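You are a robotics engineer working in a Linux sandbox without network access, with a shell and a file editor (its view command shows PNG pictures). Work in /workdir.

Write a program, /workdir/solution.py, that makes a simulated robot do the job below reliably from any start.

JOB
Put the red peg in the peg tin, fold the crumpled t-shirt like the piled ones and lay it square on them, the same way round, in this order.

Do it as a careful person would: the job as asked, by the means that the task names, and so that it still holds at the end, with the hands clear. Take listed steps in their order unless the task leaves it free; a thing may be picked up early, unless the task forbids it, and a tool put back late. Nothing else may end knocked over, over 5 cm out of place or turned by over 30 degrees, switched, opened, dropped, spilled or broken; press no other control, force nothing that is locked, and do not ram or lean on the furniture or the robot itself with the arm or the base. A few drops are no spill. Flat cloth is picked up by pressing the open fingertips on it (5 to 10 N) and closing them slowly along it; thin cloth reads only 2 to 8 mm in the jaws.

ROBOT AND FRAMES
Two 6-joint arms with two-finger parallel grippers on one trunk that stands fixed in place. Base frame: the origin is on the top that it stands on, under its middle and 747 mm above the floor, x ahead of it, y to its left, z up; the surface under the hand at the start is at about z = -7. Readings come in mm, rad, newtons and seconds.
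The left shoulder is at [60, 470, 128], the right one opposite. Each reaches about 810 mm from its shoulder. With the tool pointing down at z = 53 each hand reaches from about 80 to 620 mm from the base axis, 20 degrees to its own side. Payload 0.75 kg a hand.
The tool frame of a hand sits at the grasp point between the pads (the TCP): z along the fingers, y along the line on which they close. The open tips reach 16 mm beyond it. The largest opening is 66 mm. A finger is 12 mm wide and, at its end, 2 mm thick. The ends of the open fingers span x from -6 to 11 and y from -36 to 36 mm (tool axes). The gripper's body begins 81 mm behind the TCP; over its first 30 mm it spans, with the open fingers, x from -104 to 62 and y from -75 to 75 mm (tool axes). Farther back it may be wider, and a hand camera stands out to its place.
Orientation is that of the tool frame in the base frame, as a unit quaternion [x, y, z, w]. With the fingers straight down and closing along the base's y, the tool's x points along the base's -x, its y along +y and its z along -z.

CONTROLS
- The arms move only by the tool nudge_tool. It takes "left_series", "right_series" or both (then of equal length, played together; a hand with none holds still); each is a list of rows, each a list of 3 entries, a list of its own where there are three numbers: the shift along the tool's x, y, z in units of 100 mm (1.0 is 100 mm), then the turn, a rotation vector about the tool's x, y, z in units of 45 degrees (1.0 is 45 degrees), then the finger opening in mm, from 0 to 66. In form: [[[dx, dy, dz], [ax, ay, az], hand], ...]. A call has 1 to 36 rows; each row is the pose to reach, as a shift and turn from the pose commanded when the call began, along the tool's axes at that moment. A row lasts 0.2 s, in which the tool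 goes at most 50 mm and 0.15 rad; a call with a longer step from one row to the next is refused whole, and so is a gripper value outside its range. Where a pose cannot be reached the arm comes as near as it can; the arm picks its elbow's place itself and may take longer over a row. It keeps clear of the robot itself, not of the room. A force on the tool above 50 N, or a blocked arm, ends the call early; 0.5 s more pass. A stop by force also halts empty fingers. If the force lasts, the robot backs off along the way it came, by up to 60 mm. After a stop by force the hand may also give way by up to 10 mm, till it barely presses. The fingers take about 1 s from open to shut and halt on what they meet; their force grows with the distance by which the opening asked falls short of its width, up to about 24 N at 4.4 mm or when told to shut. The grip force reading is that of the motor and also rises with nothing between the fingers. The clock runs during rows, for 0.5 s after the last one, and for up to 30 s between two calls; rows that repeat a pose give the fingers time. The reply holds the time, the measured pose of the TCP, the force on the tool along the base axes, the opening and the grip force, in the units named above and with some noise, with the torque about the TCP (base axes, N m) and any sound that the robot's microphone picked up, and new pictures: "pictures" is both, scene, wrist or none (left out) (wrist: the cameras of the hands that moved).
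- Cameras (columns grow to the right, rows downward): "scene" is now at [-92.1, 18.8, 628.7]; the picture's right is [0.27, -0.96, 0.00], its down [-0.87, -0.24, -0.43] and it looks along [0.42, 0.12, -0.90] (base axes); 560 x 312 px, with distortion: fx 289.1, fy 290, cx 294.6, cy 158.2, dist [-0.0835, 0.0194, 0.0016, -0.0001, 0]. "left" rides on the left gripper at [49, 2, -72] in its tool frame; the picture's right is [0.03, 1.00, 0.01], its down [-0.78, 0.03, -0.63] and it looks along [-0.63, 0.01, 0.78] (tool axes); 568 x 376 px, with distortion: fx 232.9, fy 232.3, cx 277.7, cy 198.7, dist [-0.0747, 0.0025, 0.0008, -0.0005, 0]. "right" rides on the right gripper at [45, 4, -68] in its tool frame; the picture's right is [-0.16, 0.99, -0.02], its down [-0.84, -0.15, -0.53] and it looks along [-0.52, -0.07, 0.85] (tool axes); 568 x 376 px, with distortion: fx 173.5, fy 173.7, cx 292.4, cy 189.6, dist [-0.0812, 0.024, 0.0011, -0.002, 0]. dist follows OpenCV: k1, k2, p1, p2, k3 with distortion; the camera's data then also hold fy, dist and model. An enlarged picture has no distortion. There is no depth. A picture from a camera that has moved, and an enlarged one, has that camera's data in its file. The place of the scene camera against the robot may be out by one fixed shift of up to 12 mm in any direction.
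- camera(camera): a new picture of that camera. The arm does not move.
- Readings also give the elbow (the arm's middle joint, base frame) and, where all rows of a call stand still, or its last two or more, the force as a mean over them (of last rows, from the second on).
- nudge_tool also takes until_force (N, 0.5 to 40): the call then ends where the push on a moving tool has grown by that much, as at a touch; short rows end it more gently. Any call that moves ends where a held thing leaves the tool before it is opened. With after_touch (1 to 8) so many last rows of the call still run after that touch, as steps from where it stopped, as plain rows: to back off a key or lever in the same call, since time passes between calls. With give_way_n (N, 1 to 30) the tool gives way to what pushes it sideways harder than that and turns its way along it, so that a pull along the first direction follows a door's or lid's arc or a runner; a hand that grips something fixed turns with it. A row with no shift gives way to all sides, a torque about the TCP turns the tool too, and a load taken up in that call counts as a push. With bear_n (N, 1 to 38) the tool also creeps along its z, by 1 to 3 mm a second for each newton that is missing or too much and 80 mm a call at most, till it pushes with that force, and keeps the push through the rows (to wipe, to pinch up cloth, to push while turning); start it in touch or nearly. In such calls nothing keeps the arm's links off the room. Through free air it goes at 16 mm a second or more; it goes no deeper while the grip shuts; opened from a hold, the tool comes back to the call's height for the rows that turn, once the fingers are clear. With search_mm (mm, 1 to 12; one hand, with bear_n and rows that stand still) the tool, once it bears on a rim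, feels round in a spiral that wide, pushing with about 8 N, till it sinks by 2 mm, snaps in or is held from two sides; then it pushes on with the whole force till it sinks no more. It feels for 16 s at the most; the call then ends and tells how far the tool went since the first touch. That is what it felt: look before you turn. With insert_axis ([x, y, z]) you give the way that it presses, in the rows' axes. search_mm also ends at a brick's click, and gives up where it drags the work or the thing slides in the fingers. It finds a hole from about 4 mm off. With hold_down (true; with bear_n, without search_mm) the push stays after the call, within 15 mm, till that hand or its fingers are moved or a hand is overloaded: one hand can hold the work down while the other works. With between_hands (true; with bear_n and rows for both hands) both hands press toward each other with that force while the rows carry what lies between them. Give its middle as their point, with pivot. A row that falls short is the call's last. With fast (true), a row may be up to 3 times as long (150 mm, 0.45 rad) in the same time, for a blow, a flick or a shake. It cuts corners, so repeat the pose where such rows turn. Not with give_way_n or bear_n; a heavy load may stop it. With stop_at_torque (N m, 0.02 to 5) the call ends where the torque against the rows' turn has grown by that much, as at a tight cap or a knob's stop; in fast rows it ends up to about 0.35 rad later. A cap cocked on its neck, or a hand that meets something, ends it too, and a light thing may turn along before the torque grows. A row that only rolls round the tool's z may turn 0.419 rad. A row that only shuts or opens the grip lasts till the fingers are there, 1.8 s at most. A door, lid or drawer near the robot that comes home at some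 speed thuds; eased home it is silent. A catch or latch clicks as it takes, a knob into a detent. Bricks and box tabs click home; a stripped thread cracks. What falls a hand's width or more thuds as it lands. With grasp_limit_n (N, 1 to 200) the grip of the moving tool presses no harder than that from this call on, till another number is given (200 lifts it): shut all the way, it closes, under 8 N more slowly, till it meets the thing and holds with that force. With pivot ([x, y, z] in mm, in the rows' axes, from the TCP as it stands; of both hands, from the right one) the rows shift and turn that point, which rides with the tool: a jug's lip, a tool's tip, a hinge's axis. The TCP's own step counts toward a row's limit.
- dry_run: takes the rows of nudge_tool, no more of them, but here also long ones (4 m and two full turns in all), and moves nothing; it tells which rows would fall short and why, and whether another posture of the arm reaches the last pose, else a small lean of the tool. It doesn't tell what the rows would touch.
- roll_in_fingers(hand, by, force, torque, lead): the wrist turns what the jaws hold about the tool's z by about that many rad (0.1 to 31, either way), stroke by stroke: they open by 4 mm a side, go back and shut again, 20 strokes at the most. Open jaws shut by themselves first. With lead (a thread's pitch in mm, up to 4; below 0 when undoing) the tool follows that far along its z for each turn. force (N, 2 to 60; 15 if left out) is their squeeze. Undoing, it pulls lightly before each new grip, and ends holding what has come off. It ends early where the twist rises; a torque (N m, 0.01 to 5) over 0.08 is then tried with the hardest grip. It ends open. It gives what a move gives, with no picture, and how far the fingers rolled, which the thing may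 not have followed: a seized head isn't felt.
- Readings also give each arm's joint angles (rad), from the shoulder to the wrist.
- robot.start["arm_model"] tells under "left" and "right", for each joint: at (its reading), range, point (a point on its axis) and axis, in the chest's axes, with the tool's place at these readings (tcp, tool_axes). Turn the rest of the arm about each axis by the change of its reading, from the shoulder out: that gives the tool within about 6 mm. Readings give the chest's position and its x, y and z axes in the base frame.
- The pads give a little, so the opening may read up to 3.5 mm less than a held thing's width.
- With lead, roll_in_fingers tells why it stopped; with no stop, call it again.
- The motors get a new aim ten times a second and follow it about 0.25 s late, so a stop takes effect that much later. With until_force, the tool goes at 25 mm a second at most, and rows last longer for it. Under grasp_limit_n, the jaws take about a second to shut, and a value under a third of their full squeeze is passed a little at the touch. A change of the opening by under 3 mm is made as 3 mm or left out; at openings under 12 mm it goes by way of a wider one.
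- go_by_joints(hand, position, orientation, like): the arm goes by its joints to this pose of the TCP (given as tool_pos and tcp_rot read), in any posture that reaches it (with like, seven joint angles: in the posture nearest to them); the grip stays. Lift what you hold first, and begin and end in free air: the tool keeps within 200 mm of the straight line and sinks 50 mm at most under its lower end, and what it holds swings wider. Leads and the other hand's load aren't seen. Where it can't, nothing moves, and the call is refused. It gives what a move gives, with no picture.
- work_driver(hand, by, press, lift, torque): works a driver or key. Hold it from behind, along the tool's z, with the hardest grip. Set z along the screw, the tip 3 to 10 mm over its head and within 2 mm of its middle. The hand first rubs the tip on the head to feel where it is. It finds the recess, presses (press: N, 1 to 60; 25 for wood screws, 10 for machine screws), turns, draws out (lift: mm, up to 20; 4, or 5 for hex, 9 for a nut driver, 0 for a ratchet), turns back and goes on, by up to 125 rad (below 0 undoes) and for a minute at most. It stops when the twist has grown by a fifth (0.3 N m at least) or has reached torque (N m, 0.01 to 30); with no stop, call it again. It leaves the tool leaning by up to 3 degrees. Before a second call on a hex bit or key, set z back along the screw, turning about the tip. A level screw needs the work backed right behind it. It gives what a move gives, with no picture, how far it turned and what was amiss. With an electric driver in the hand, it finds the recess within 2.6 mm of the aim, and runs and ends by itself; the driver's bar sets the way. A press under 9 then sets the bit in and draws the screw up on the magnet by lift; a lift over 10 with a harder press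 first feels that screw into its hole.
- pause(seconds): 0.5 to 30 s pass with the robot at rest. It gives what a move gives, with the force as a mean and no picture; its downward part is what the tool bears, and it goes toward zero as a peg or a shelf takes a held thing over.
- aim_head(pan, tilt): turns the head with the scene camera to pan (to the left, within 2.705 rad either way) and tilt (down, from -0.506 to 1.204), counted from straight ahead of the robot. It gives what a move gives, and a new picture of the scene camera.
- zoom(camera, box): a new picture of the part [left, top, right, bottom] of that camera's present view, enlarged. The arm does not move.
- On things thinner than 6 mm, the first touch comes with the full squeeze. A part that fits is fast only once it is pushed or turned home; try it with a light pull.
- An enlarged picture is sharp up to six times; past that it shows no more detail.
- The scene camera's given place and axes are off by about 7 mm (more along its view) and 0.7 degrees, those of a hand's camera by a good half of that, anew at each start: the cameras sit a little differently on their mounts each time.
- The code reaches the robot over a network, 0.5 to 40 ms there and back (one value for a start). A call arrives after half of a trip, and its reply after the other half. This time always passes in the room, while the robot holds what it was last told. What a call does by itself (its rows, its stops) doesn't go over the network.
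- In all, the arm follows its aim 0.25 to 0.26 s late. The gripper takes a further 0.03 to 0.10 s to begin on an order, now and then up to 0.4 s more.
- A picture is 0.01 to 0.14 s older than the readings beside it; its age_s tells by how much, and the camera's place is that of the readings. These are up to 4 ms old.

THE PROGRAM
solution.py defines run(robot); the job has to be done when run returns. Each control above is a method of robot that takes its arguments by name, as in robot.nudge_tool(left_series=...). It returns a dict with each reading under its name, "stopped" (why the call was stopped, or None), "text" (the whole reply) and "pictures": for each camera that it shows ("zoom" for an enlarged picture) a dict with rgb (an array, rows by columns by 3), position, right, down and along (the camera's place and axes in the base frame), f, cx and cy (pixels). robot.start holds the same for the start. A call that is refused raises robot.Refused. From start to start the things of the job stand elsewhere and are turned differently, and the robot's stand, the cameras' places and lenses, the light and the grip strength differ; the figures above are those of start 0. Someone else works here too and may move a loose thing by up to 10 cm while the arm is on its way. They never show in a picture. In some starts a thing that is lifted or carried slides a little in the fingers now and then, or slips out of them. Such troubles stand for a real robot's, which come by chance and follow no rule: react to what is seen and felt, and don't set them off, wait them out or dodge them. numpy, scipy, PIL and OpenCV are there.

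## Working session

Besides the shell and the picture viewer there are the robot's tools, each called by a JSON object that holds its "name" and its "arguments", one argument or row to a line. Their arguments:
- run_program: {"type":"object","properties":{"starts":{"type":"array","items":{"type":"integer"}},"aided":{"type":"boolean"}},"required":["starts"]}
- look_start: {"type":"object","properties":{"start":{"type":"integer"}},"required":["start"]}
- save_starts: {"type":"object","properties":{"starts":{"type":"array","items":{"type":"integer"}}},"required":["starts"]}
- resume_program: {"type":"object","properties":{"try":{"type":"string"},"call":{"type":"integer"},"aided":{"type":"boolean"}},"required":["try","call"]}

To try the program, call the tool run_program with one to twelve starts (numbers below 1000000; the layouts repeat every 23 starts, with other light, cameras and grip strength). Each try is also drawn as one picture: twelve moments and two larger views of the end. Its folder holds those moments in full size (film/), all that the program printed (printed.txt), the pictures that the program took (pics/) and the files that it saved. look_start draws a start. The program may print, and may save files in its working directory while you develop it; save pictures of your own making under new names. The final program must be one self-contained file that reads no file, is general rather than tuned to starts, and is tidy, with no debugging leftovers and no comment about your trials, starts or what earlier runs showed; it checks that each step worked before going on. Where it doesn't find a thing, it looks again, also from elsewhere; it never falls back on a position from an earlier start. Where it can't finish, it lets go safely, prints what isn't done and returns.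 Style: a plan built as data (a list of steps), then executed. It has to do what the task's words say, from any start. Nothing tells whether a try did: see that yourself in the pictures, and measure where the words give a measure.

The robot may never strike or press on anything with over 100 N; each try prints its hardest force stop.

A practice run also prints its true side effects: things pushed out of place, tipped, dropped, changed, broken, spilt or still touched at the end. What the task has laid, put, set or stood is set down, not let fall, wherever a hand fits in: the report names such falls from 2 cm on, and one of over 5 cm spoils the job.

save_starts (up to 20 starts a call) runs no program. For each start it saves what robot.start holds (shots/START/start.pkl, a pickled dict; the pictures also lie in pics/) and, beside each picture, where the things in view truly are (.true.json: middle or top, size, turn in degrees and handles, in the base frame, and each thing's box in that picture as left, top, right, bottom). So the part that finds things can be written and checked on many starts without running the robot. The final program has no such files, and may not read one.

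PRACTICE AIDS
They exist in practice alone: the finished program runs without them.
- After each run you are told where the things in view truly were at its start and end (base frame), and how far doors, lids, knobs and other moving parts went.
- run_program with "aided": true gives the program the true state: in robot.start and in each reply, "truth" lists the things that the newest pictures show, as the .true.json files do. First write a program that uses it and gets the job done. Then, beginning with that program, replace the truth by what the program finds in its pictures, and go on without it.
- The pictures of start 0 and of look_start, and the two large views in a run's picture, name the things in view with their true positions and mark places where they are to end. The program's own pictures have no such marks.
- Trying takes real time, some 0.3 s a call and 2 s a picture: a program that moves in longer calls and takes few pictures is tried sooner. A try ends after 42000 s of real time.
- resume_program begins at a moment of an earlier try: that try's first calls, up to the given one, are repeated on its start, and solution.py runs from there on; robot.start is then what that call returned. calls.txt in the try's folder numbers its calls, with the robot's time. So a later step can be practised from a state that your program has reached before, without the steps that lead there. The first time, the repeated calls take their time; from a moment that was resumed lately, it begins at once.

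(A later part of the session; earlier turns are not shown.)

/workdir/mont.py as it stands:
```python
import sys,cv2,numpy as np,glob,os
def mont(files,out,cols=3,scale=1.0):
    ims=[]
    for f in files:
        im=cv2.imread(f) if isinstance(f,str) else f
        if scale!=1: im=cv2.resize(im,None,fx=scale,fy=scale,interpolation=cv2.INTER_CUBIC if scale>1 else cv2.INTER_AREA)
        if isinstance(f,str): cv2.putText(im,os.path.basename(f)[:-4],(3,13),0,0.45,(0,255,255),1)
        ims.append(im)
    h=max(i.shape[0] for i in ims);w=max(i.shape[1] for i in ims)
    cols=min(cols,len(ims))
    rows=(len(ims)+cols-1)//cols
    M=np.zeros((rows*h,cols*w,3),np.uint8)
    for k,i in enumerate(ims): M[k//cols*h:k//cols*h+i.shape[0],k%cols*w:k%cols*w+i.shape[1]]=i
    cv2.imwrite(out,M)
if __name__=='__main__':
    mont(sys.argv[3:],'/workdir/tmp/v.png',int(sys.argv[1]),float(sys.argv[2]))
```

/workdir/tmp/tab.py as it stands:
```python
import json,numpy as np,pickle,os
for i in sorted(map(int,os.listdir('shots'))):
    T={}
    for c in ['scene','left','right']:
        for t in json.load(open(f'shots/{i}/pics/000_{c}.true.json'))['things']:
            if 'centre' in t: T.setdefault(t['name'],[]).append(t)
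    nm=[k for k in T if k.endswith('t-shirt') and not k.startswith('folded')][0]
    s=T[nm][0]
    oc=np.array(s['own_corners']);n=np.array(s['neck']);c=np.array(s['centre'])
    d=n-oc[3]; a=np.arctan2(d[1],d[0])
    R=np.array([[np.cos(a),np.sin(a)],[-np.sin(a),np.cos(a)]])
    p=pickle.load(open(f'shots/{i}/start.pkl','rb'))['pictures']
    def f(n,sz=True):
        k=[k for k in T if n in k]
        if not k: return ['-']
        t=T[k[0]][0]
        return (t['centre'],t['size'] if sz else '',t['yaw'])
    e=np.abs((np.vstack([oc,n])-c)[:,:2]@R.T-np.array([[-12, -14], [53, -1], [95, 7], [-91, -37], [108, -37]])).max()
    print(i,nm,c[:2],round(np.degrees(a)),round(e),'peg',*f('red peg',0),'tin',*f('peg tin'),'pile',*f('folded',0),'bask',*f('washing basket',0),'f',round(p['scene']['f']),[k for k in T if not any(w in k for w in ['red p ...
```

```bash
cd /workdir; R=$(ls -d runs/* | tail -1); grep -A2 "shut\|folded" $R/log.txt | grep -v "^--"; python3 mont.py 4 0.95 $R/top*; tail -2 $R/calls.txt
```

```text
t=75.4 real=26 shut []
    l [252.5 311.   -3.6] lag[ 3.9 -0.5  0.3] o2.4/23.9 r [ 307.5 -419.4  252.4] lag[-1.4 -0.2 -0.4] o30.5/0.0
     shirt [[576, 270, -5], [569, -29, 2], [269, -65, -6], [245, 287, -6], [155, 135, -5]] 0.91 26.0
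t=77.2 real=35 folded []
    l [255.3 150.5   5.5] lag[ 3.3  6.5 -1.5] o2.4/24.0 r [ 307.5 -419.5  252.4] lag[-1.4 -0.3 -0.4] o30.5/0.0
     shirt [[577, 205, 10], [568, -29, 3], [269, -65, -6], [241, 178, 14], [153, 134, -5]] 0.75 25.0
t=87.7 real=72 shut []
    l [276.2 540.4 245.1] lag[-3.8  0.4 -4.9] o30.2/0.1 r [251.4 -72.4  -2.1] lag[ 2.7 -1.6 -0.3] o3.6/24.4
     shirt [[576, 205, 10], [567, -28, 3], [271, -73, -6], [234, 180, 14], [153, 133, -5]] 0.75 26.0
t=89.9 real=87 folded []
    l [276.2 540.5 245.1] lag[-3.8  0.5 -4.9] o30.2/0.0 r [256.2 100.4   7.4] lag[ 4.2 -5.6  0.4] o3.6/24.4
     shirt [[576, 204, 10], [534, -31, 5], [274, 101, 3], [234, 180, 14], [153, 134, -5]] 0.6 30.0
t=101.7 real=127 shut []
    l [571.9 200.2  -1.4] lag[ 1.8  0.4 -0.1] o2.6/23.7 r [ 299.2 -422.1  246. ] lag[-0.8 -2.1 -4. ] o30.5/0.0
     shirt [[577, 201, 6], [534, -32, 5], [277, 92, 4], [235, 180, 14], [153, 134, -5]] 0.61 26.0
t=103.5 real=139 folded []
    l [560.8 172.1  11.1] lag[0.8 2.1 4.1] o2.6/24.0 r [ 299.2 -422.1  246. ] lag[-0.8 -2.1 -4. ] o30.5/0.0
     shirt [[567, 173, 21], [534, -31, 5], [277, 92, 4], [235, 180, 14], [153, 134, -5]] 0.59 26.0
t=114.8 real=168 shut []
    l [277.1 540.2 242.9] lag[-2.9  0.2 -7.1] o29.5/0.0 r [528.  -26.4  -3.6] lag[0.5 0.8 0.5] o3.4/23.5
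     shirt [[570, 172, 11], [534, -20, 6], [278, 91, 4], [235, 180, 14], [153, 134, -5]] 0.59 26.0
t=116.6 real=180 folded []
    l [277.1 540.2 242.9] lag[-2.9  0.2 -7.1] o29.5/0.0 r [560.3  77.6  17.9] lag[ 0.3  3.6 10.9] o3.1/24.1
     shirt [[573, 180, 11], [561, 83, 20], [278, 92, 4], [235, 180, 14], [153, 134, -5]] 0.56 27.0
73 122.1 s nudge_tool
74 122.1 s zoom
```

View /workdir/tmp/v.png

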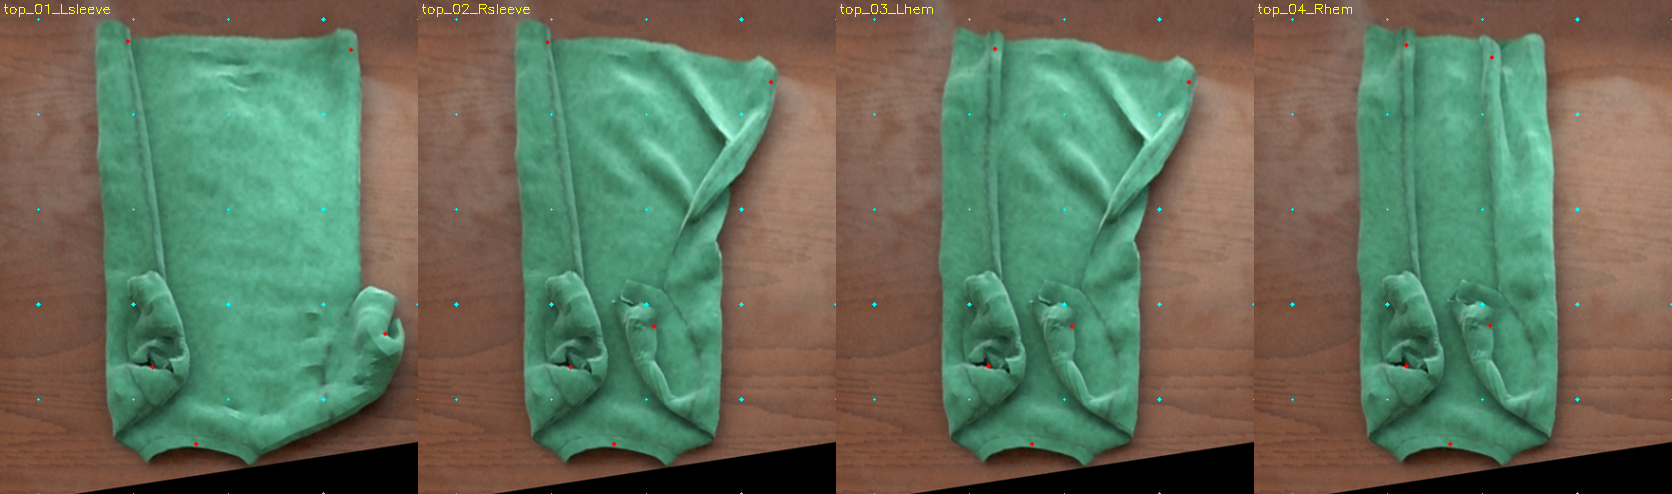

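```bash
cd /workdir && ls . src dev tmp runs && cat src/00_head.py src/10_motion.py
```

```text
.:
dev
mk0.sh
mont.py
pics
runs
shots
solution.py
src
start0
tmp

dev:
dbg0.py
e1.py
e2.py
e3.py
e4.py
e5.py
e6.py
lib0.py

runs:
002_start1
004_start0
005_start0
006_start0
007_start0
008_start0
009_start0
010_start0
011_start0
012_start0
012_start5
012_start7
013_start0
014_start0
014_start12
014_start19
014_start20
014_start5
014_start6
014_start7
014_start8
015_start0
016_start0
017_start0
018_start0

src:
00_head.py
10_motion.py

tmp:
a.py
c.py
k.py
m0.png
m1.png
tab.py
top.txt
v.png
v2.png
"""Put the red peg in its tin, fold the crumpled t-shirt and lay it on the pile."""

from collections import namedtuple

import cv2
import numpy as np
from scipy.optimize import least_squares
from scipy.spatial.transform import Rotation


# ---------------------------------------------------------------- geometry

HANDS = ("left", "right")
SIDE = {"left": 1.0, "right": -1.0}
UP = np.array([0.0, 0.0, 1.0])
FINGERS_DOWN = Rotation.from_quat([0, 1, 0, 0])
TIP = 16.0  # from the TCP to the fingertips
WIDE = 66.0  # largest opening
ROW_S = 0.2


class Trouble(Exception):
    """A step did not work."""


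def vec(*values):
    return np.array(values, float)


def unit(v):
    v = np.asarray(v, float)
    return v / max(np.linalg.norm(v), 1e-9)


def at(xy, z):
    return vec(xy[0], xy[1], z)


def heading(v):
    return np.degrees(np.arctan2(v[1], v[0]))


def direction(degrees):
    return vec(np.cos(np.radians(degrees)), np.sin(np.radians(degrees)))


def wrap(degrees, period=360.0):
    return (degrees + period / 2) % period - period / 2


def pointing(yaw, lean=0.0, toward=None):
    """Fingers down, closing across the heading `yaw`, with the tips leaned to the heading `toward`."""
    d = direction(yaw if toward is None else toward)
    tilt = Rotation.from_rotvec(np.radians(lean) * vec(d[1], -d[0], 0))
    return tilt * Rotation.from_euler("z", yaw, degrees=True) * FINGERS_DOWN


# ---------------------------------------------------------------- arms

Way = namedtuple("Way", "tip rot opening", defaults=(None, None, None))
Posture = namedtuple("Posture", "stretch roll bend spin")


class Arms:
    """Moves the fingertips through poses given in the base frame."""

    def __init__(self, robot):
        self.robot = robot
        self.reading = robot.start
        self.shoulder, self.links, self.aim = {}, {}, {}
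        for hand in HANDS:
            model = robot.start["arm_model"][hand]
            chain = np.array([model["point"][i] for i in (1, 3, 5)] + [model["tcp"]])
            self.shoulder[hand] = chain[0] + robot.start["chest position"]
            self.links[hand] = np.linalg.norm(np.diff(chain, axis=0), axis=1)
            self.aim[hand] = Way(self.tip(hand), self.rot(hand), min(self.opening(hand), WIDE))

    def rot(self, hand):
        return Rotation.from_quat(self.reading[hand + "_tcp_rot"])

    def tip(self, hand):
        return self.reading[hand + "_tool_pos"] + TIP * self.rot(hand).apply(UP)

    def opening(self, hand):
        return self.reading[hand + "_opening"]

    def bearing(self, hand, point):
        """Heading from the shoulder to a point."""
        return heading(np.asarray(point[:2]) - self.shoulder[hand][:2])

    def posture(self, hand, tip, rot):
        """Stretch of the arm (1 is straight) and its wrist angles in a pose, elbow up."""
        upper, fore, palm = self.links[hand]
        _, across, along = rot.as_matrix().T
        wrist = tip - (palm + TIP) * along - self.shoulder[hand]
        span = np.linalg.norm(wrist)
        out = unit(at(wrist, 0))
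        hinge = np.cross(UP, out)
        rise = np.arcsin(wrist[2] / span) + np.arccos(
            np.clip((upper**2 + span**2 - fore**2) / (2 * upper * span), -1, 1))
        forearm = unit(wrist - upper * (np.cos(rise) * out + np.sin(rise) * UP))
        axis = unit(np.cross(forearm, along))
        return Posture(span / (upper + fore),
                       np.arctan2(np.cross(hinge, axis) @ forearm, hinge @ axis),
                       np.arccos(np.clip(forearm @ along, -1, 1)),
                       np.arctan2(np.cross(axis, across) @ along, axis @ across))

    def reaches(self, hand, tip, rot):
        p = self.posture(hand, tip, rot)
        return p.stretch < 0.965 and abs(p.roll) < 1.7 and 0.3 < p.bend < 2.05 and abs(p.spin) < 2.8

    def leaning(self, hand, tip, yaw=None, least=0.0):
        """The pose with the smallest lean away from the shoulder that reaches `tip`."""
        tip = np.asarray(tip, float)
        toward = self.bearing(hand, tip)
        for lean in np.arange(least, 100, 2.0):
            rot = pointing(toward if yaw is None else yaw, lean, toward)
            if self.reaches(hand, tip, rot):
                return Way(tip, rot)
        raise Trouble(f"the {hand} hand cannot reach {np.round(tip)}")

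    def move(self, ways, speed=220.0, **options):
        """Go through waypoints ({hand: Way or list of Ways}); unset fields stay as they are."""
        ways = {h: w if isinstance(w, list) else [w] for h, w in ways.items()}
        now = {h: self.aim[h] for h in ways}
        rows = []
        for leg in zip(*ways.values()):
            goal = {h: Way(*(old if new is None else new for old, new in zip(now[h], w)))
                    for h, w in zip(ways, leg)}
            shift = {h: goal[h].tip - now[h].tip for h in ways}
            turn = {h: (goal[h].rot * now[h].rot.inv()).as_rotvec() for h in ways}
            count = max(1, *(int(np.ceil(max(np.linalg.norm(shift[h]) / (speed * ROW_S),
                                             np.linalg.norm(turn[h]) / 0.145))) for h in ways))
            rows += [{h: Way(now[h].tip + part * shift[h],
                             Rotation.from_rotvec(part * turn[h]) * now[h].rot, goal[h].opening)
                      for h in ways} for part in np.arange(1, count + 1) / count]
            now = rows[-1]
        for first in range(0, len(rows), 36):
            if not self.play(rows[first:first + 36], **options):
                return False
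        return True

    def play(self, rows, **options):
        """One call of nudge_tool; True if it ran to its end."""
        series = {}
        for hand in rows[0]:
            back = self.aim[hand].rot.inv()
            series[hand + "_series"] = [
                [((back.apply(w.tip - self.aim[hand].tip - TIP * w.rot.apply(UP)) + TIP * UP) / 100).tolist(),
                 ((back * w.rot).as_rotvec() / (np.pi / 4)).tolist(), float(w.opening)]
                for w in (row[hand] for row in rows)]
        self.reading = self.robot.nudge_tool(**series, **options)
        text = self.reading["text"]
        whole = not self.reading["stopped"] and "out of reach" not in text
        for hand, last in rows[-1].items():
            if whole:
                self.aim[hand] = last
            elif "on the row's line" in text:
                start = self.aim[hand].tip
                line = unit(last.tip - start)
                self.aim[hand] = last._replace(tip=start + line * ((self.tip(hand) - start) @ line))
            else:
                self.aim[hand] = Way(self.tip(hand), self.rot(hand), last.opening)
        return whole

    def grip(self, hands, opening):
        self.move({h: Way(opening=opening) for h in hands})

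    def lag(self, hand):
        """How far the fingertips rest from where they were sent."""
        return self.tip(hand) - self.aim[hand].tip
```

```bash
cd /workdir && cat dev/dbg0.py && cat dev/e6.py && cat dev/e5.py && cat mk0.sh && cat mont.py
```

```text
import os,time,pickle
np.set_printoptions(precision=1,suppress=True,linewidth=200)
T0=time.time()
LOG=open('log.txt','w')
def log(*a): print(*a,file=LOG,flush=True)
def prep(robot):
    if 'left_tool_pos' not in robot.start: robot.start=robot.pause(seconds=0.5)
    if 'arm_model' not in robot.start:
        robot.start['arm_model']=pickle.load(open('/workdir/shots/0/start.pkl','rb'))['arm_model']
def shirt(r):
    for t in r.get('truth',[]):
        if t['name']=='green t-shirt': return t
def say(A,msg):
    r=A.reading
    ex=[l for l in r['text'].split('\n') if not l.startswith(('left_','right_','chest','head','t:','left joints','right joints','stops so'))]
    log(f"t={r['t']} real={time.time()-T0:.0f} {msg}",[e[:90] for e in ex])
    log('   ',*[f"{h[0]} {A.tip(h)} lag{A.lag(h)} o{r[h+'_opening']}/{r[h+'_finger_force']}" for h in HANDS])
    t=shirt(r)
    if t: log('     shirt',np.array(t['own_corners']+[t['neck']]).astype(int).tolist(),t['lies_open'],t['top_z'])
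def proj0(p,P):
    d=np.asarray(P,float)-p['position']
    z=d@p['along']
    return np.stack([p['cx']+p['f']*(d@p['right'])/z,p['cy']+p['f']*(d@p['down'])/z],-1)
NS=[0]
def shot(A,name,box=[130,45,450,223],off=(-6,5),x=(640,40),y=(400,-200),s=1.25):
    r=A.robot.zoom(camera='scene',box=box);p=r['pictures']['zoom'];t=shirt(r);NS[0]+=1
    X,Y=np.meshgrid(np.arange(x[0],x[1],-s),np.arange(y[0],y[1],-s),indexing='ij')
    uv=proj0(p,np.stack([X+off[0],Y+off[1],X*0-5],-1)).astype(np.float32)
    im=cv2.remap(p['rgb'],uv[...,0],uv[...,1],cv2.INTER_CUBIC)[:,:,::-1].copy()
    for a in range(-200,800,100):
        for c in range(-600,800,100): cv2.circle(im,(int((y[0]-c)/s),int((x[0]-a)/s)),2 if a==300 or c==0 else 1,(255,255,0),-1)
    for q in (t['own_corners']+[t['neck']] if t else ()): cv2.circle(im,(int((y[0]-q[1])/s),int((x[0]-q[0])/s)),2,(0,0,255),-1)
    cv2.imwrite(f'top_{NS[0]:02d}_{name}.png',im)
TZ=-7
def touch(A,h,xy):
    for _ in range(3):
        e=A.lag(h)
        A.move({h:Way(at(np.array(xy)-e[:2],TZ-20))},speed=25,until_force=5)
        if A.tip(h)[2]<TZ+12: break
def pinch(A,T,opening=36,hover=12):
    A.move({h:[Way(at(xy,TZ+70),R,opening),Way(at(xy,TZ+hover+10))] for h,(xy,R) in T.items()})
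    A.move({h:Way(at(np.array(xy)-A.lag(h)[:2],TZ+hover)) for h,(xy,R) in T.items()});say(A,'hover')
    for h,(xy,R) in T.items(): touch(A,h,xy)
    say(A,'touch');A.grip(T,0);say(A,'shut')
def park(A,hands=HANDS):
    P={'left':(280,540,250),'right':(300,-420,250)}
    A.move({h:[Way(A.aim[h].tip+90*UP),A.leaning(h,P[h])] for h in hands});say(A,'park')
def level(A,h,p,yaw,want=0):
    for lean in sorted(range(-44,49,4),key=lambda l:abs(l-want)):
        if A.reaches(h,at(p,70),pointing(yaw,lean)) and A.reaches(h,at(p,-10),pointing(yaw,lean)): return pointing(yaw,lean)
def arc(p,q,R0,R1,height,zend,n=6):
    rv=(R1*R0.inv()).as_rotvec();W=[]
    for i in range(1,n+1):
        a=np.pi*i/n;f=(1-np.cos(a))/2
        W.append(Way(at(vec(*p)*(1-f)+vec(*q)*f,TZ+8+height*np.sin(a)+(zend-8)*f),Rotation.from_rotvec(rv*i/n)*R0))
    return W
def run(robot):
    prep(robot);A=Arms(robot);cy=122
    def fold(h,p,q,name,op=30,height=0.85):
        s=SIDE[h]
        R0=level(A,h,p,0,0);R1=A.leaning(h,at(q,40),yaw=0).rot
        pinch(A,{h:(p,R0)},opening=op);robot.camera(camera=h)
        A.move({h:arc(p,q,R0,R1,height*abs(p[1]-q[1])/2,14)});say(A,'folded')
        A.grip([h],30);park(A,[h]);shot(A,name,box=[165,55,395,215],x=(620,100),y=(340,-100),s=1)
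    fold('left',(250,cy+190),(252,cy+22),'Lsleeve',36)
    fold('right',(250,cy-196),(252,cy-16),'Rsleeve',36)
    c=shirt(A.reading)['own_corners'][0]
    fold('left',(c[0]-6,c[1]-5),(560,cy+48),'Lhem')
    c=shirt(A.reading)['own_corners'][1]
    fold('right',(c[0]-6,c[1]+5),(560,cy-48),'Rhem')
def run(robot):
    prep(robot);A=Arms(robot)
    for h in HANDS: A.aim[h]=A.aim[h]._replace(opening=0)
    def both(x,z,lean,y=120,w=205,yaw=None): return {h:A.leaning(h,(x,y+SIDE[h]*w,z),yaw=yaw,least=lean) for h in HANDS}
    def go(*W): return A.move({h:[w[h] for w in W] for h in HANDS})
    go(both(510,350,40),both(500,280,30),both(360,130,10),both(260,50,0),both(180,15,0));say(A,'laid')
    A.grip(HANDS,40);park(A)
    A.reading=robot.aim_head(pan=0.15,tilt=1.05);shot(A,'sleevelay')
    c=np.array(shirt(A.reading)['own_corners'])[:2,:2];v=unit(c[0]-c[1]);u=vec(v[1],-v[0]);a=heading(u)
    P={'left':c[0]-14*v-4*u,'right':c[1]+14*v-4*u}
    def level(h,p,yaw):
        for lean in sorted(range(-44,45,4),key=abs):
            if A.reaches(h,at(p,70),pointing(yaw,lean)) and A.reaches(h,at(p,-10),pointing(yaw,lean)): return pointing(yaw,lean)
    pinch(A,{h:(P[h],level(h,P[h],a)) for h in HANDS},opening=40)
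    w=np.linalg.norm(P['left']-P['right'])/2-8
    ok=go(both(400,250,10,w=w,yaw=0),both(230,470,55,w=w,yaw=0),both(110,470,55,w=w,yaw=0));say(A,'up');robot.camera(camera='scene')
    if not ok: return
    go(both(150,410,50,w=w,yaw=0),both(320,200,10,w=w,yaw=0),both(490,50,0,w=w,yaw=0),both(565,3,0,w=w,yaw=0));say(A,'laid')
    A.grip(HANDS,30)
    park(A);shot(A,'laid')
cat src/00_head.py src/10_motion.py dev/dbg0.py dev/$1.py > solution.py
import sys,cv2,numpy as np,glob,os
def mont(files,out,cols=3,scale=1.0):
    ims=[]
    for f in files:
        im=cv2.imread(f) if isinstance(f,str) else f
        if scale!=1: im=cv2.resize(im,None,fx=scale,fy=scale,interpolation=cv2.INTER_CUBIC if scale>1 else cv2.INTER_AREA)
        if isinstance(f,str): cv2.putText(im,os.path.basename(f)[:-4],(3,13),0,0.45,(0,255,255),1)
        ims.append(im)
    h=max(i.shape[0] for i in ims);w=max(i.shape[1] for i in ims)
    cols=min(cols,len(ims))
    rows=(len(ims)+cols-1)//cols
    M=np.zeros((rows*h,cols*w,3),np.uint8)
    for k,i in enumerate(ims): M[k//cols*h:k//cols*h+i.shape[0],k%cols*w:k%cols*w+i.shape[1]]=i
    cv2.imwrite(out,M)
if __name__=='__main__':
    mont(sys.argv[3:],'/workdir/tmp/v.png',int(sys.argv[1]),float(sys.argv[2]))
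```

```bash
cd /workdir && ls runs/018_start0 runs/018_start0/pics && tail -30 runs/018_start0/calls.txt && python3 mont.py 4 1 runs/018_start0/top_*.png
```

```text
runs/018_start0:
calls.txt
film
film.png
log.txt
pics
printed.txt
solution.py
top_01_Lsleeve.png
top_02_Rsleeve.png
top_03_Lhem.png
top_04_Rhem.png

runs/018_start0/pics:
059_left.json
059_left.png
064_zoom.json
064_zoom.png
070_right.json
070_right.png
075_zoom.json
075_zoom.png
081_left.json
081_left.png
086_zoom.json
086_zoom.png
092_right.json
092_right.png
097_zoom.json
097_zoom.png
45 78.3 s nudge_tool
46 81.4 s nudge_tool
47 81.4 s zoom
48 84.3 s nudge_tool
49 85.0 s nudge_tool
50 86.4 s nudge_tool
51 87.7 s nudge_tool
52 87.7 s camera
53 89.9 s nudge_tool
54 91.1 s nudge_tool
55 94.9 s nudge_tool
56 94.9 s zoom
57 98.2 s nudge_tool
58 98.9 s nudge_tool
59 100.4 s nudge_tool
60 101.7 s nudge_tool
61 101.7 s camera
62 103.5 s nudge_tool
63 104.6 s nudge_tool
64 108.1 s nudge_tool
65 108.1 s zoom
66 111.4 s nudge_tool
67 112.1 s nudge_tool
68 113.7 s nudge_tool
69 114.8 s nudge_tool
70 114.8 s camera
71 116.6 s nudge_tool
72 118.2 s nudge_tool
73 122.1 s nudge_tool
74 122.1 s zoom
```

View /workdir/tmp/v.png

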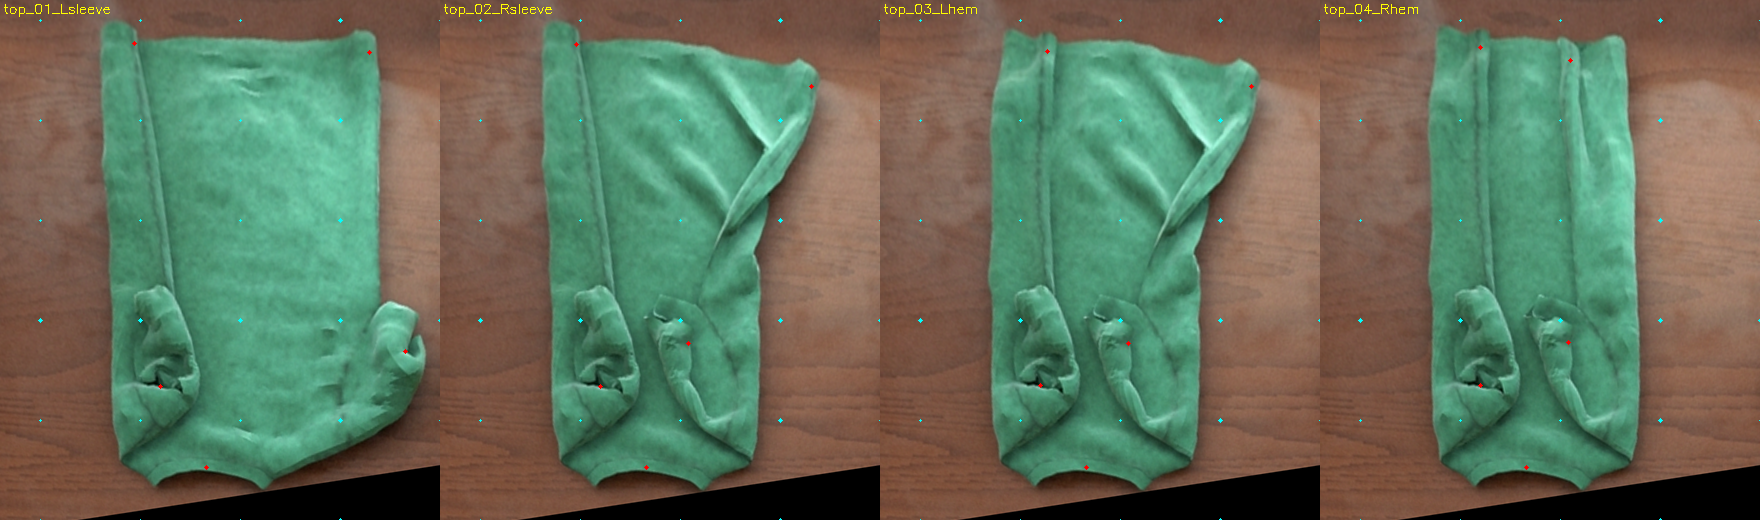

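View /workdir/start0/pics/000_scene.png

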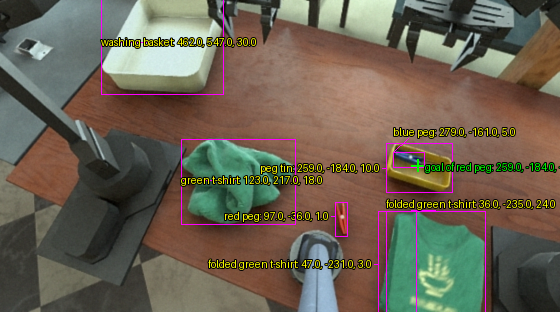

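```bash
cd /workdir && python3 -c "
import pickle,json,numpy as np
np.set_printoptions(precision=2,suppress=True,linewidth=200)
s=pickle.load(open('shots/0/start.pkl','rb'))
m=s['arm_model']['right']
for k,v in m.items(): print(k,np.array(v).tolist())
import glob
t=json.load(open(glob.glob('shots/0/**/*scene*.true.json',recursive=True)[0]))
print(json.dumps(t)[:2500])
"; python3 tmp/tab.py | head -30
```

```text
at [0.91595, 0.35221, 0.0, 0.98471, 0.00122, 1.82771, 0.90757]
range [[-3.05433, 3.05433], [-1.81514, 1.22173], [0.0, 0.0], [0.03491, 3.10669], [-3.05433, 3.05433], [-1.8326, 2.19911], [-3.05433, 3.05433]]
point [[60.0, -470.0, -48.0], [60.0, -470.0, 0.0], [60.0, -470.0, 0.0], [157.1, -343.6, 261.1], [275.5, -189.3, 307.5], [334.8, -112.1, 330.7], [333.2, -114.0, 225.9]]
axis [[0.0, 0.0, 1.0], [-0.7931, 0.609, 0.0], [0.0, 0.0, 0.0], [-0.7931, 0.609, 0.0], [0.5924, 0.7715, 0.2319], [-0.7933, 0.6088, 0.0012], [-0.015, -0.0175, -0.9997]]
slides [False, False, False, False, False, False, False]
tcp [331.9, -115.6, 131.0]
tool_axes [[-0.9999, -0.0078, 0.0143], [-0.0081, 0.9998, -0.0173], [-0.0142, -0.0175, -0.9997]]
{"time_s": 0.0, "things": [{"name": "red peg", "centre": [97.0, -36.0, 1.0], "size": [68.0, 18.0, 16.0], "yaw": 22.0, "tilt": 0, "foot_top_z": [-7.0, 9.0], "box": [335, 202, 347, 236]}, {"name": "peg tin", "top": [259.0, -184.0, -3.0], "size": [125.0, 65.0], "yaw": -94.0}, {"name": "green t-shirt", "centre": [123.0, 217.0, 18.0], "corners": [[32.0, 170.0, 16.0], [185.0, 98.0, 0.0], [191.0, 309.0, 0.0], [29.0, 288.0, -2.0]], "top_z": 66.0, "own_corners": [[137.0, 205.0, -6.0], [124.0, 270.0, -6.0], [116.0, 312.0, -2.0], [160.0, 126.0, -6.0]], "lies_open": 0.24, "neck": [161.0, 325.0, -6.0], "box": [181, 139, 295, 224]}, {"name": "blue peg", "centre": [279.0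, -161.0, 5.0], "size": [68.0, 18.0, 16.0], "yaw": -94.0, "tilt": 0, "foot_top_z": [-3.0, 13.0], "box": [393, 152, 424, 167]}, {"name": "peg tin", "centre": [259.0, -184.0, 10.0], "size": [137.0, 76.0, 34.0], "yaw": -94.0, "tilt": 0, "foot_top_z": [-7.0, 27.0], "box": [386, 143, 452, 192]}, {"name": "washing basket", "centre": [462.0, 547.0, 30.0], "size": [310.0, 258.0, 74.0], "yaw": 11.0, "tilt": 0, "foot_top_z": [-7.0, 66.0], "box": [101, -6, 223, 94]}, {"name": "folded green t-shirt", "centre": [36.0, -235.0, 24.0], "size": [189.0, 229.0, 21.0], "yaw": -93.0, "tilt": 0, "foot_top_z": [14.0, 34.0], "box": [386, 211, 485, 332]}, {"name": "folded green t-shirt", "centre": [47.0, -231.0, 3.0], "size": [189.0, 229.0, 21.0], "yaw": -95.0, "tilt": 0, "foot_top_z": [-10.0, 15.0], "box": [378, 211, 416, 313]}]}
0 green t-shirt [123. 217.] 90 0 peg [97.0, -36.0, 1.0]  22.0 tin [259.0, -184.0, 10.0] [137.0, 76.0, 34.0] -94.0 pile [36.0, -235.0, 24.0]  -93.0 bask [462.0, 547.0, 30.0]  11.0 f 289 []
1 green t-shirt [ 82. 176.] 89 1 peg [273.0, 63.0, 6.0]  -23.0 tin [337.0, -160.0, 14.0] [149.0, 75.0, 33.0] -117.0 pile [8.0, -235.0, 29.0]  -95.0 bask [464.0, 498.0, 31.0]  42.0 f 240 []
2 green t-shirt [171. 227.] 127 1 peg [186.0, 58.0, 6.0]  -177.0 tin [360.0, -199.0, 14.0] [143.0, 69.0, 32.0] -96.0 pile [103.0, -227.0, 29.0]  -89.0 bask [375.0, 636.0, 34.0]  4.0 f 234 []
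3 green t-shirt [171. 202.] 115 1 peg [388.0, 44.0, 0.0]  -123.0 tin [232.0, -255.0, 11.0] [139.0, 70.0, 37.0] -103.0 pile [20.0, -204.0, 23.0]  -93.0 bask [457.0, 578.0, 25.0]  -13.0 f 208 []
4 green t-shirt [151. 206.] 133 1 peg [286.0, 109.0, 3.0]  86.0 tin [311.0, -159.0, 13.0] [133.0, 80.0, 37.0] -94.0 pile [35.0, -241.0, 26.0]  -91.0 bask [414.0, 529.0, 30.0]  35.0 f 217 []
5 green t-shirt [121. 207.] 91 1 peg [129.0, -20.0, 0.0]  166.0 tin [283.0, -207.0, 9.0] [129.0, 73.0, 33.0] -105.0 pile [39.0, -248.0, 23.0]  -84.0 bask [364.0, 581.0, 27.0]  -55.0 f 282 []
6 green t-shirt [137. 202.] 137 1 peg [101.0, 33.0, 4.0]  -149.0 tin [231.0, -192.0, 15.0] [149.0, 76.0, 36.0] -62.0 pile - bask [375.0, 583.0, 32.0]  6.0 f 238 []
7 green t-shirt [102. 216.] 129 1 peg [196.0, 18.0, 5.0]  -34.0 tin [268.0, -249.0, 14.0] [146.0, 75.0, 33.0] -118.0 pile [19.0, -199.0, 29.0]  -93.0 bask - f 218 []
8 green t-shirt [196. 206.] 106 1 peg [147.0, -29.0, 1.0]  -46.0 tin [306.0, -216.0, 10.0] [134.0, 73.0, 33.0] -92.0 pile [67.0, -242.0, 25.0]  -87.0 bask - f 264 []
9 green t-shirt [198. 171.] 123 1 peg [252.0, 42.0, 6.0]  -20.0 tin [318.0, -135.0, 16.0] [148.0, 75.0, 36.0] -61.0 pile [57.0, -188.0, 30.0]  -90.0 bask [497.0, 622.0, 32.0]  2.0 f 305 []
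10 green t-shirt [112. 202.] 88 1 peg [281.0, -25.0, 6.0]  29.0 tin [361.0, -244.0, 16.0] [151.0, 77.0, 36.0] -70.0 pile [51.0, -199.0, 30.0]  -93.0 bask - f 221 []
11 green t-shirt [113. 150.] 117 1 peg [401.0, 53.0, 4.0]  -153.0 tin [301.0, -204.0, 14.0] [136.0, 77.0, 35.0] -103.0 pile [54.0, -195.0, 28.0]  -96.0 bask - f 221 []
12 green t-shirt [135. 174.] 102 1 peg [110.0, 3.0, 6.0]  65.0 tin [325.0, -128.0, 15.0] [150.0, 80.0, 33.0] -77.0 pile [32.0, -235.0, 30.0]  -97.0 bask [495.0, 568.0, 34.0]  11.0 f 255 []
13 green t-shirt [171. 163.] 125 1 peg [318.0, -11.0, 6.0]  -63.0 tin [234.0, -275.0, 17.0] [146.0, 73.0, 37.0] -106.0 pile [-18.0, -229.0, 29.0]  -91.0 bask [459.0, 440.0, 32.0]  -22.0 f 230 []
14 green t-shirt [205. 146.] 93 1 peg [355.0, -21.0, 3.0]  -76.0 tin [333.0, -197.0, 14.0] [138.0, 71.0, 37.0] -96.0 pile [94.0, -218.0, 27.0]  -92.0 bask - f 232 []
15 green t-shirt [159. 192.] 106 1 peg [279.0, 18.0, 7.0]  104.0 tin [349.0, -167.0, 16.0] [135.0, 81.0, 35.0] -108.0 pile [54.0, -225.0, 30.0]  -89.0 bask [461.0, 556.0, 37.0]  -3.0 f 288 []
16 green t-shirt [172. 190.] 113 1 peg [382.0, 118.0, 7.0]  -147.0 tin [323.0, -153.0, 16.0] [133.0, 70.0, 34.0] -83.0 pile [29.0, -180.0, 30.0]  -97.0 bask [478.0, 528.0, 34.0]  3.0 f 289 []
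17 green t-shirt [176. 220.] 94 1 peg [302.0, 114.0, 5.0]  -155.0 tin [338.0, -138.0, 16.0] [149.0, 72.0, 37.0] -73.0 pile [56.0, -254.0, 28.0]  -91.0 bask [491.0, 604.0, 33.0]  -3.0 f 240 []
18 green t-shirt [117. 213.] 98 1 peg [118.0, 27.0, -1.0]  6.0 tin [384.0, -84.0, 9.0] [142.0, 75.0, 36.0] -76.0 pile [61.0, -244.0, 22.0]  -88.0 bask [455.0, 585.0, 26.0]  -23.0 f 270 []
19 green t-shirt [ 50. 159.] 121 1 peg [251.0, -32.0, 2.0]  99.0 tin [304.0, -222.0, 12.0] [147.0, 76.0, 37.0] -101.0 pile [0.0, -231.0, 25.0]  -86.0 bask - f 236 []
20 green t-shirt [182. 183.] 91 1 peg [101.0, 24.0, 4.0]  43.0 tin [317.0, -199.0, 13.0] [143.0, 76.0, 35.0] -94.0 pile [39.0, -232.0, 26.0]  -95.0 bask - f 267 []
21 green t-shirt [169. 140.] 129 1 peg [114.0, -77.0, 2.0]  -22.0 tin [322.0, -197.0, 12.0] [150.0, 71.0, 34.0] -95.0 pile [12.0, -225.0, 26.0]  -82.0 bask [365.0, 543.0, 30.0]  35.0 f 234 []
22 green t-shirt [224. 184.] 115 1 peg [296.0, 19.0, 6.0]  117.0 tin [325.0, -211.0, 14.0] [140.0, 69.0, 34.0] -71.0 pile [67.0, -216.0, 29.0]  -84.0 bask [423.0, 569.0, 31.0]  5.0 f 208 []
23 green t-shirt [123. 217.] 90 1 peg [97.0, -35.0, 1.0]  22.0 tin [259.0, -184.0, 10.0] [137.0, 76.0, 34.0] -94.0 pile [36.0, -235.0, 24.0]  -93.0 bask - f 274 []
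24 green t-shirt [ 82. 176.] 89 1 peg [273.0, 62.0, 6.0]  -23.0 tin [337.0, -160.0, 14.0] [149.0, 75.0, 33.0] -117.0 pile [8.0, -235.0, 29.0]  -95.0 bask [464.0, 498.0, 31.0]  42.0 f 267 []
25 green t-shirt [171. 227.] 127 1 peg [186.0, 58.0, 6.0]  -177.0 tin [360.0, -199.0, 14.0] [143.0, 69.0, 32.0] -96.0 pile [103.0, -227.0, 29.0]  -89.0 bask [375.0, 636.0, 34.0]  4.0 f 228 []
46 green t-shirt [123. 217.] 90 1 peg [97.0, -35.0, 1.0]  22.0 tin [259.0, -184.0, 10.0] [137.0, 76.0, 34.0] -94.0 pile [36.0, -235.0, 24.0]  -93.0 bask - f 225 []
47 green t-shirt [ 82. 176.] 89 1 peg [273.0, 62.0, 6.0]  -23.0 tin [337.0, -160.0, 14.0] [149.0, 75.0, 33.0] -117.0 pile [8.0, -235.0, 29.0]  -95.0 bask [464.0, 498.0, 31.0]  42.0 f 235 []
100 green t-shirt [196. 206.] 106 1 peg [147.0, -29.0, 1.0]  -46.0 tin [306.0, -216.0, 10.0] [134.0, 73.0, 33.0] -92.0 pile [67.0, -242.0, 25.0]  -87.0 bask - f 246 []
101 green t-shirt [198. 171.] 123 1 peg [252.0, 42.0, 6.0]  -20.0 tin [318.0, -135.0, 16.0] [148.0, 75.0, 36.0] -61.0 pile [57.0, -188.0, 30.0]  -90.0 bask [497.0, 622.0, 32.0]  2.0 f 260 []
```

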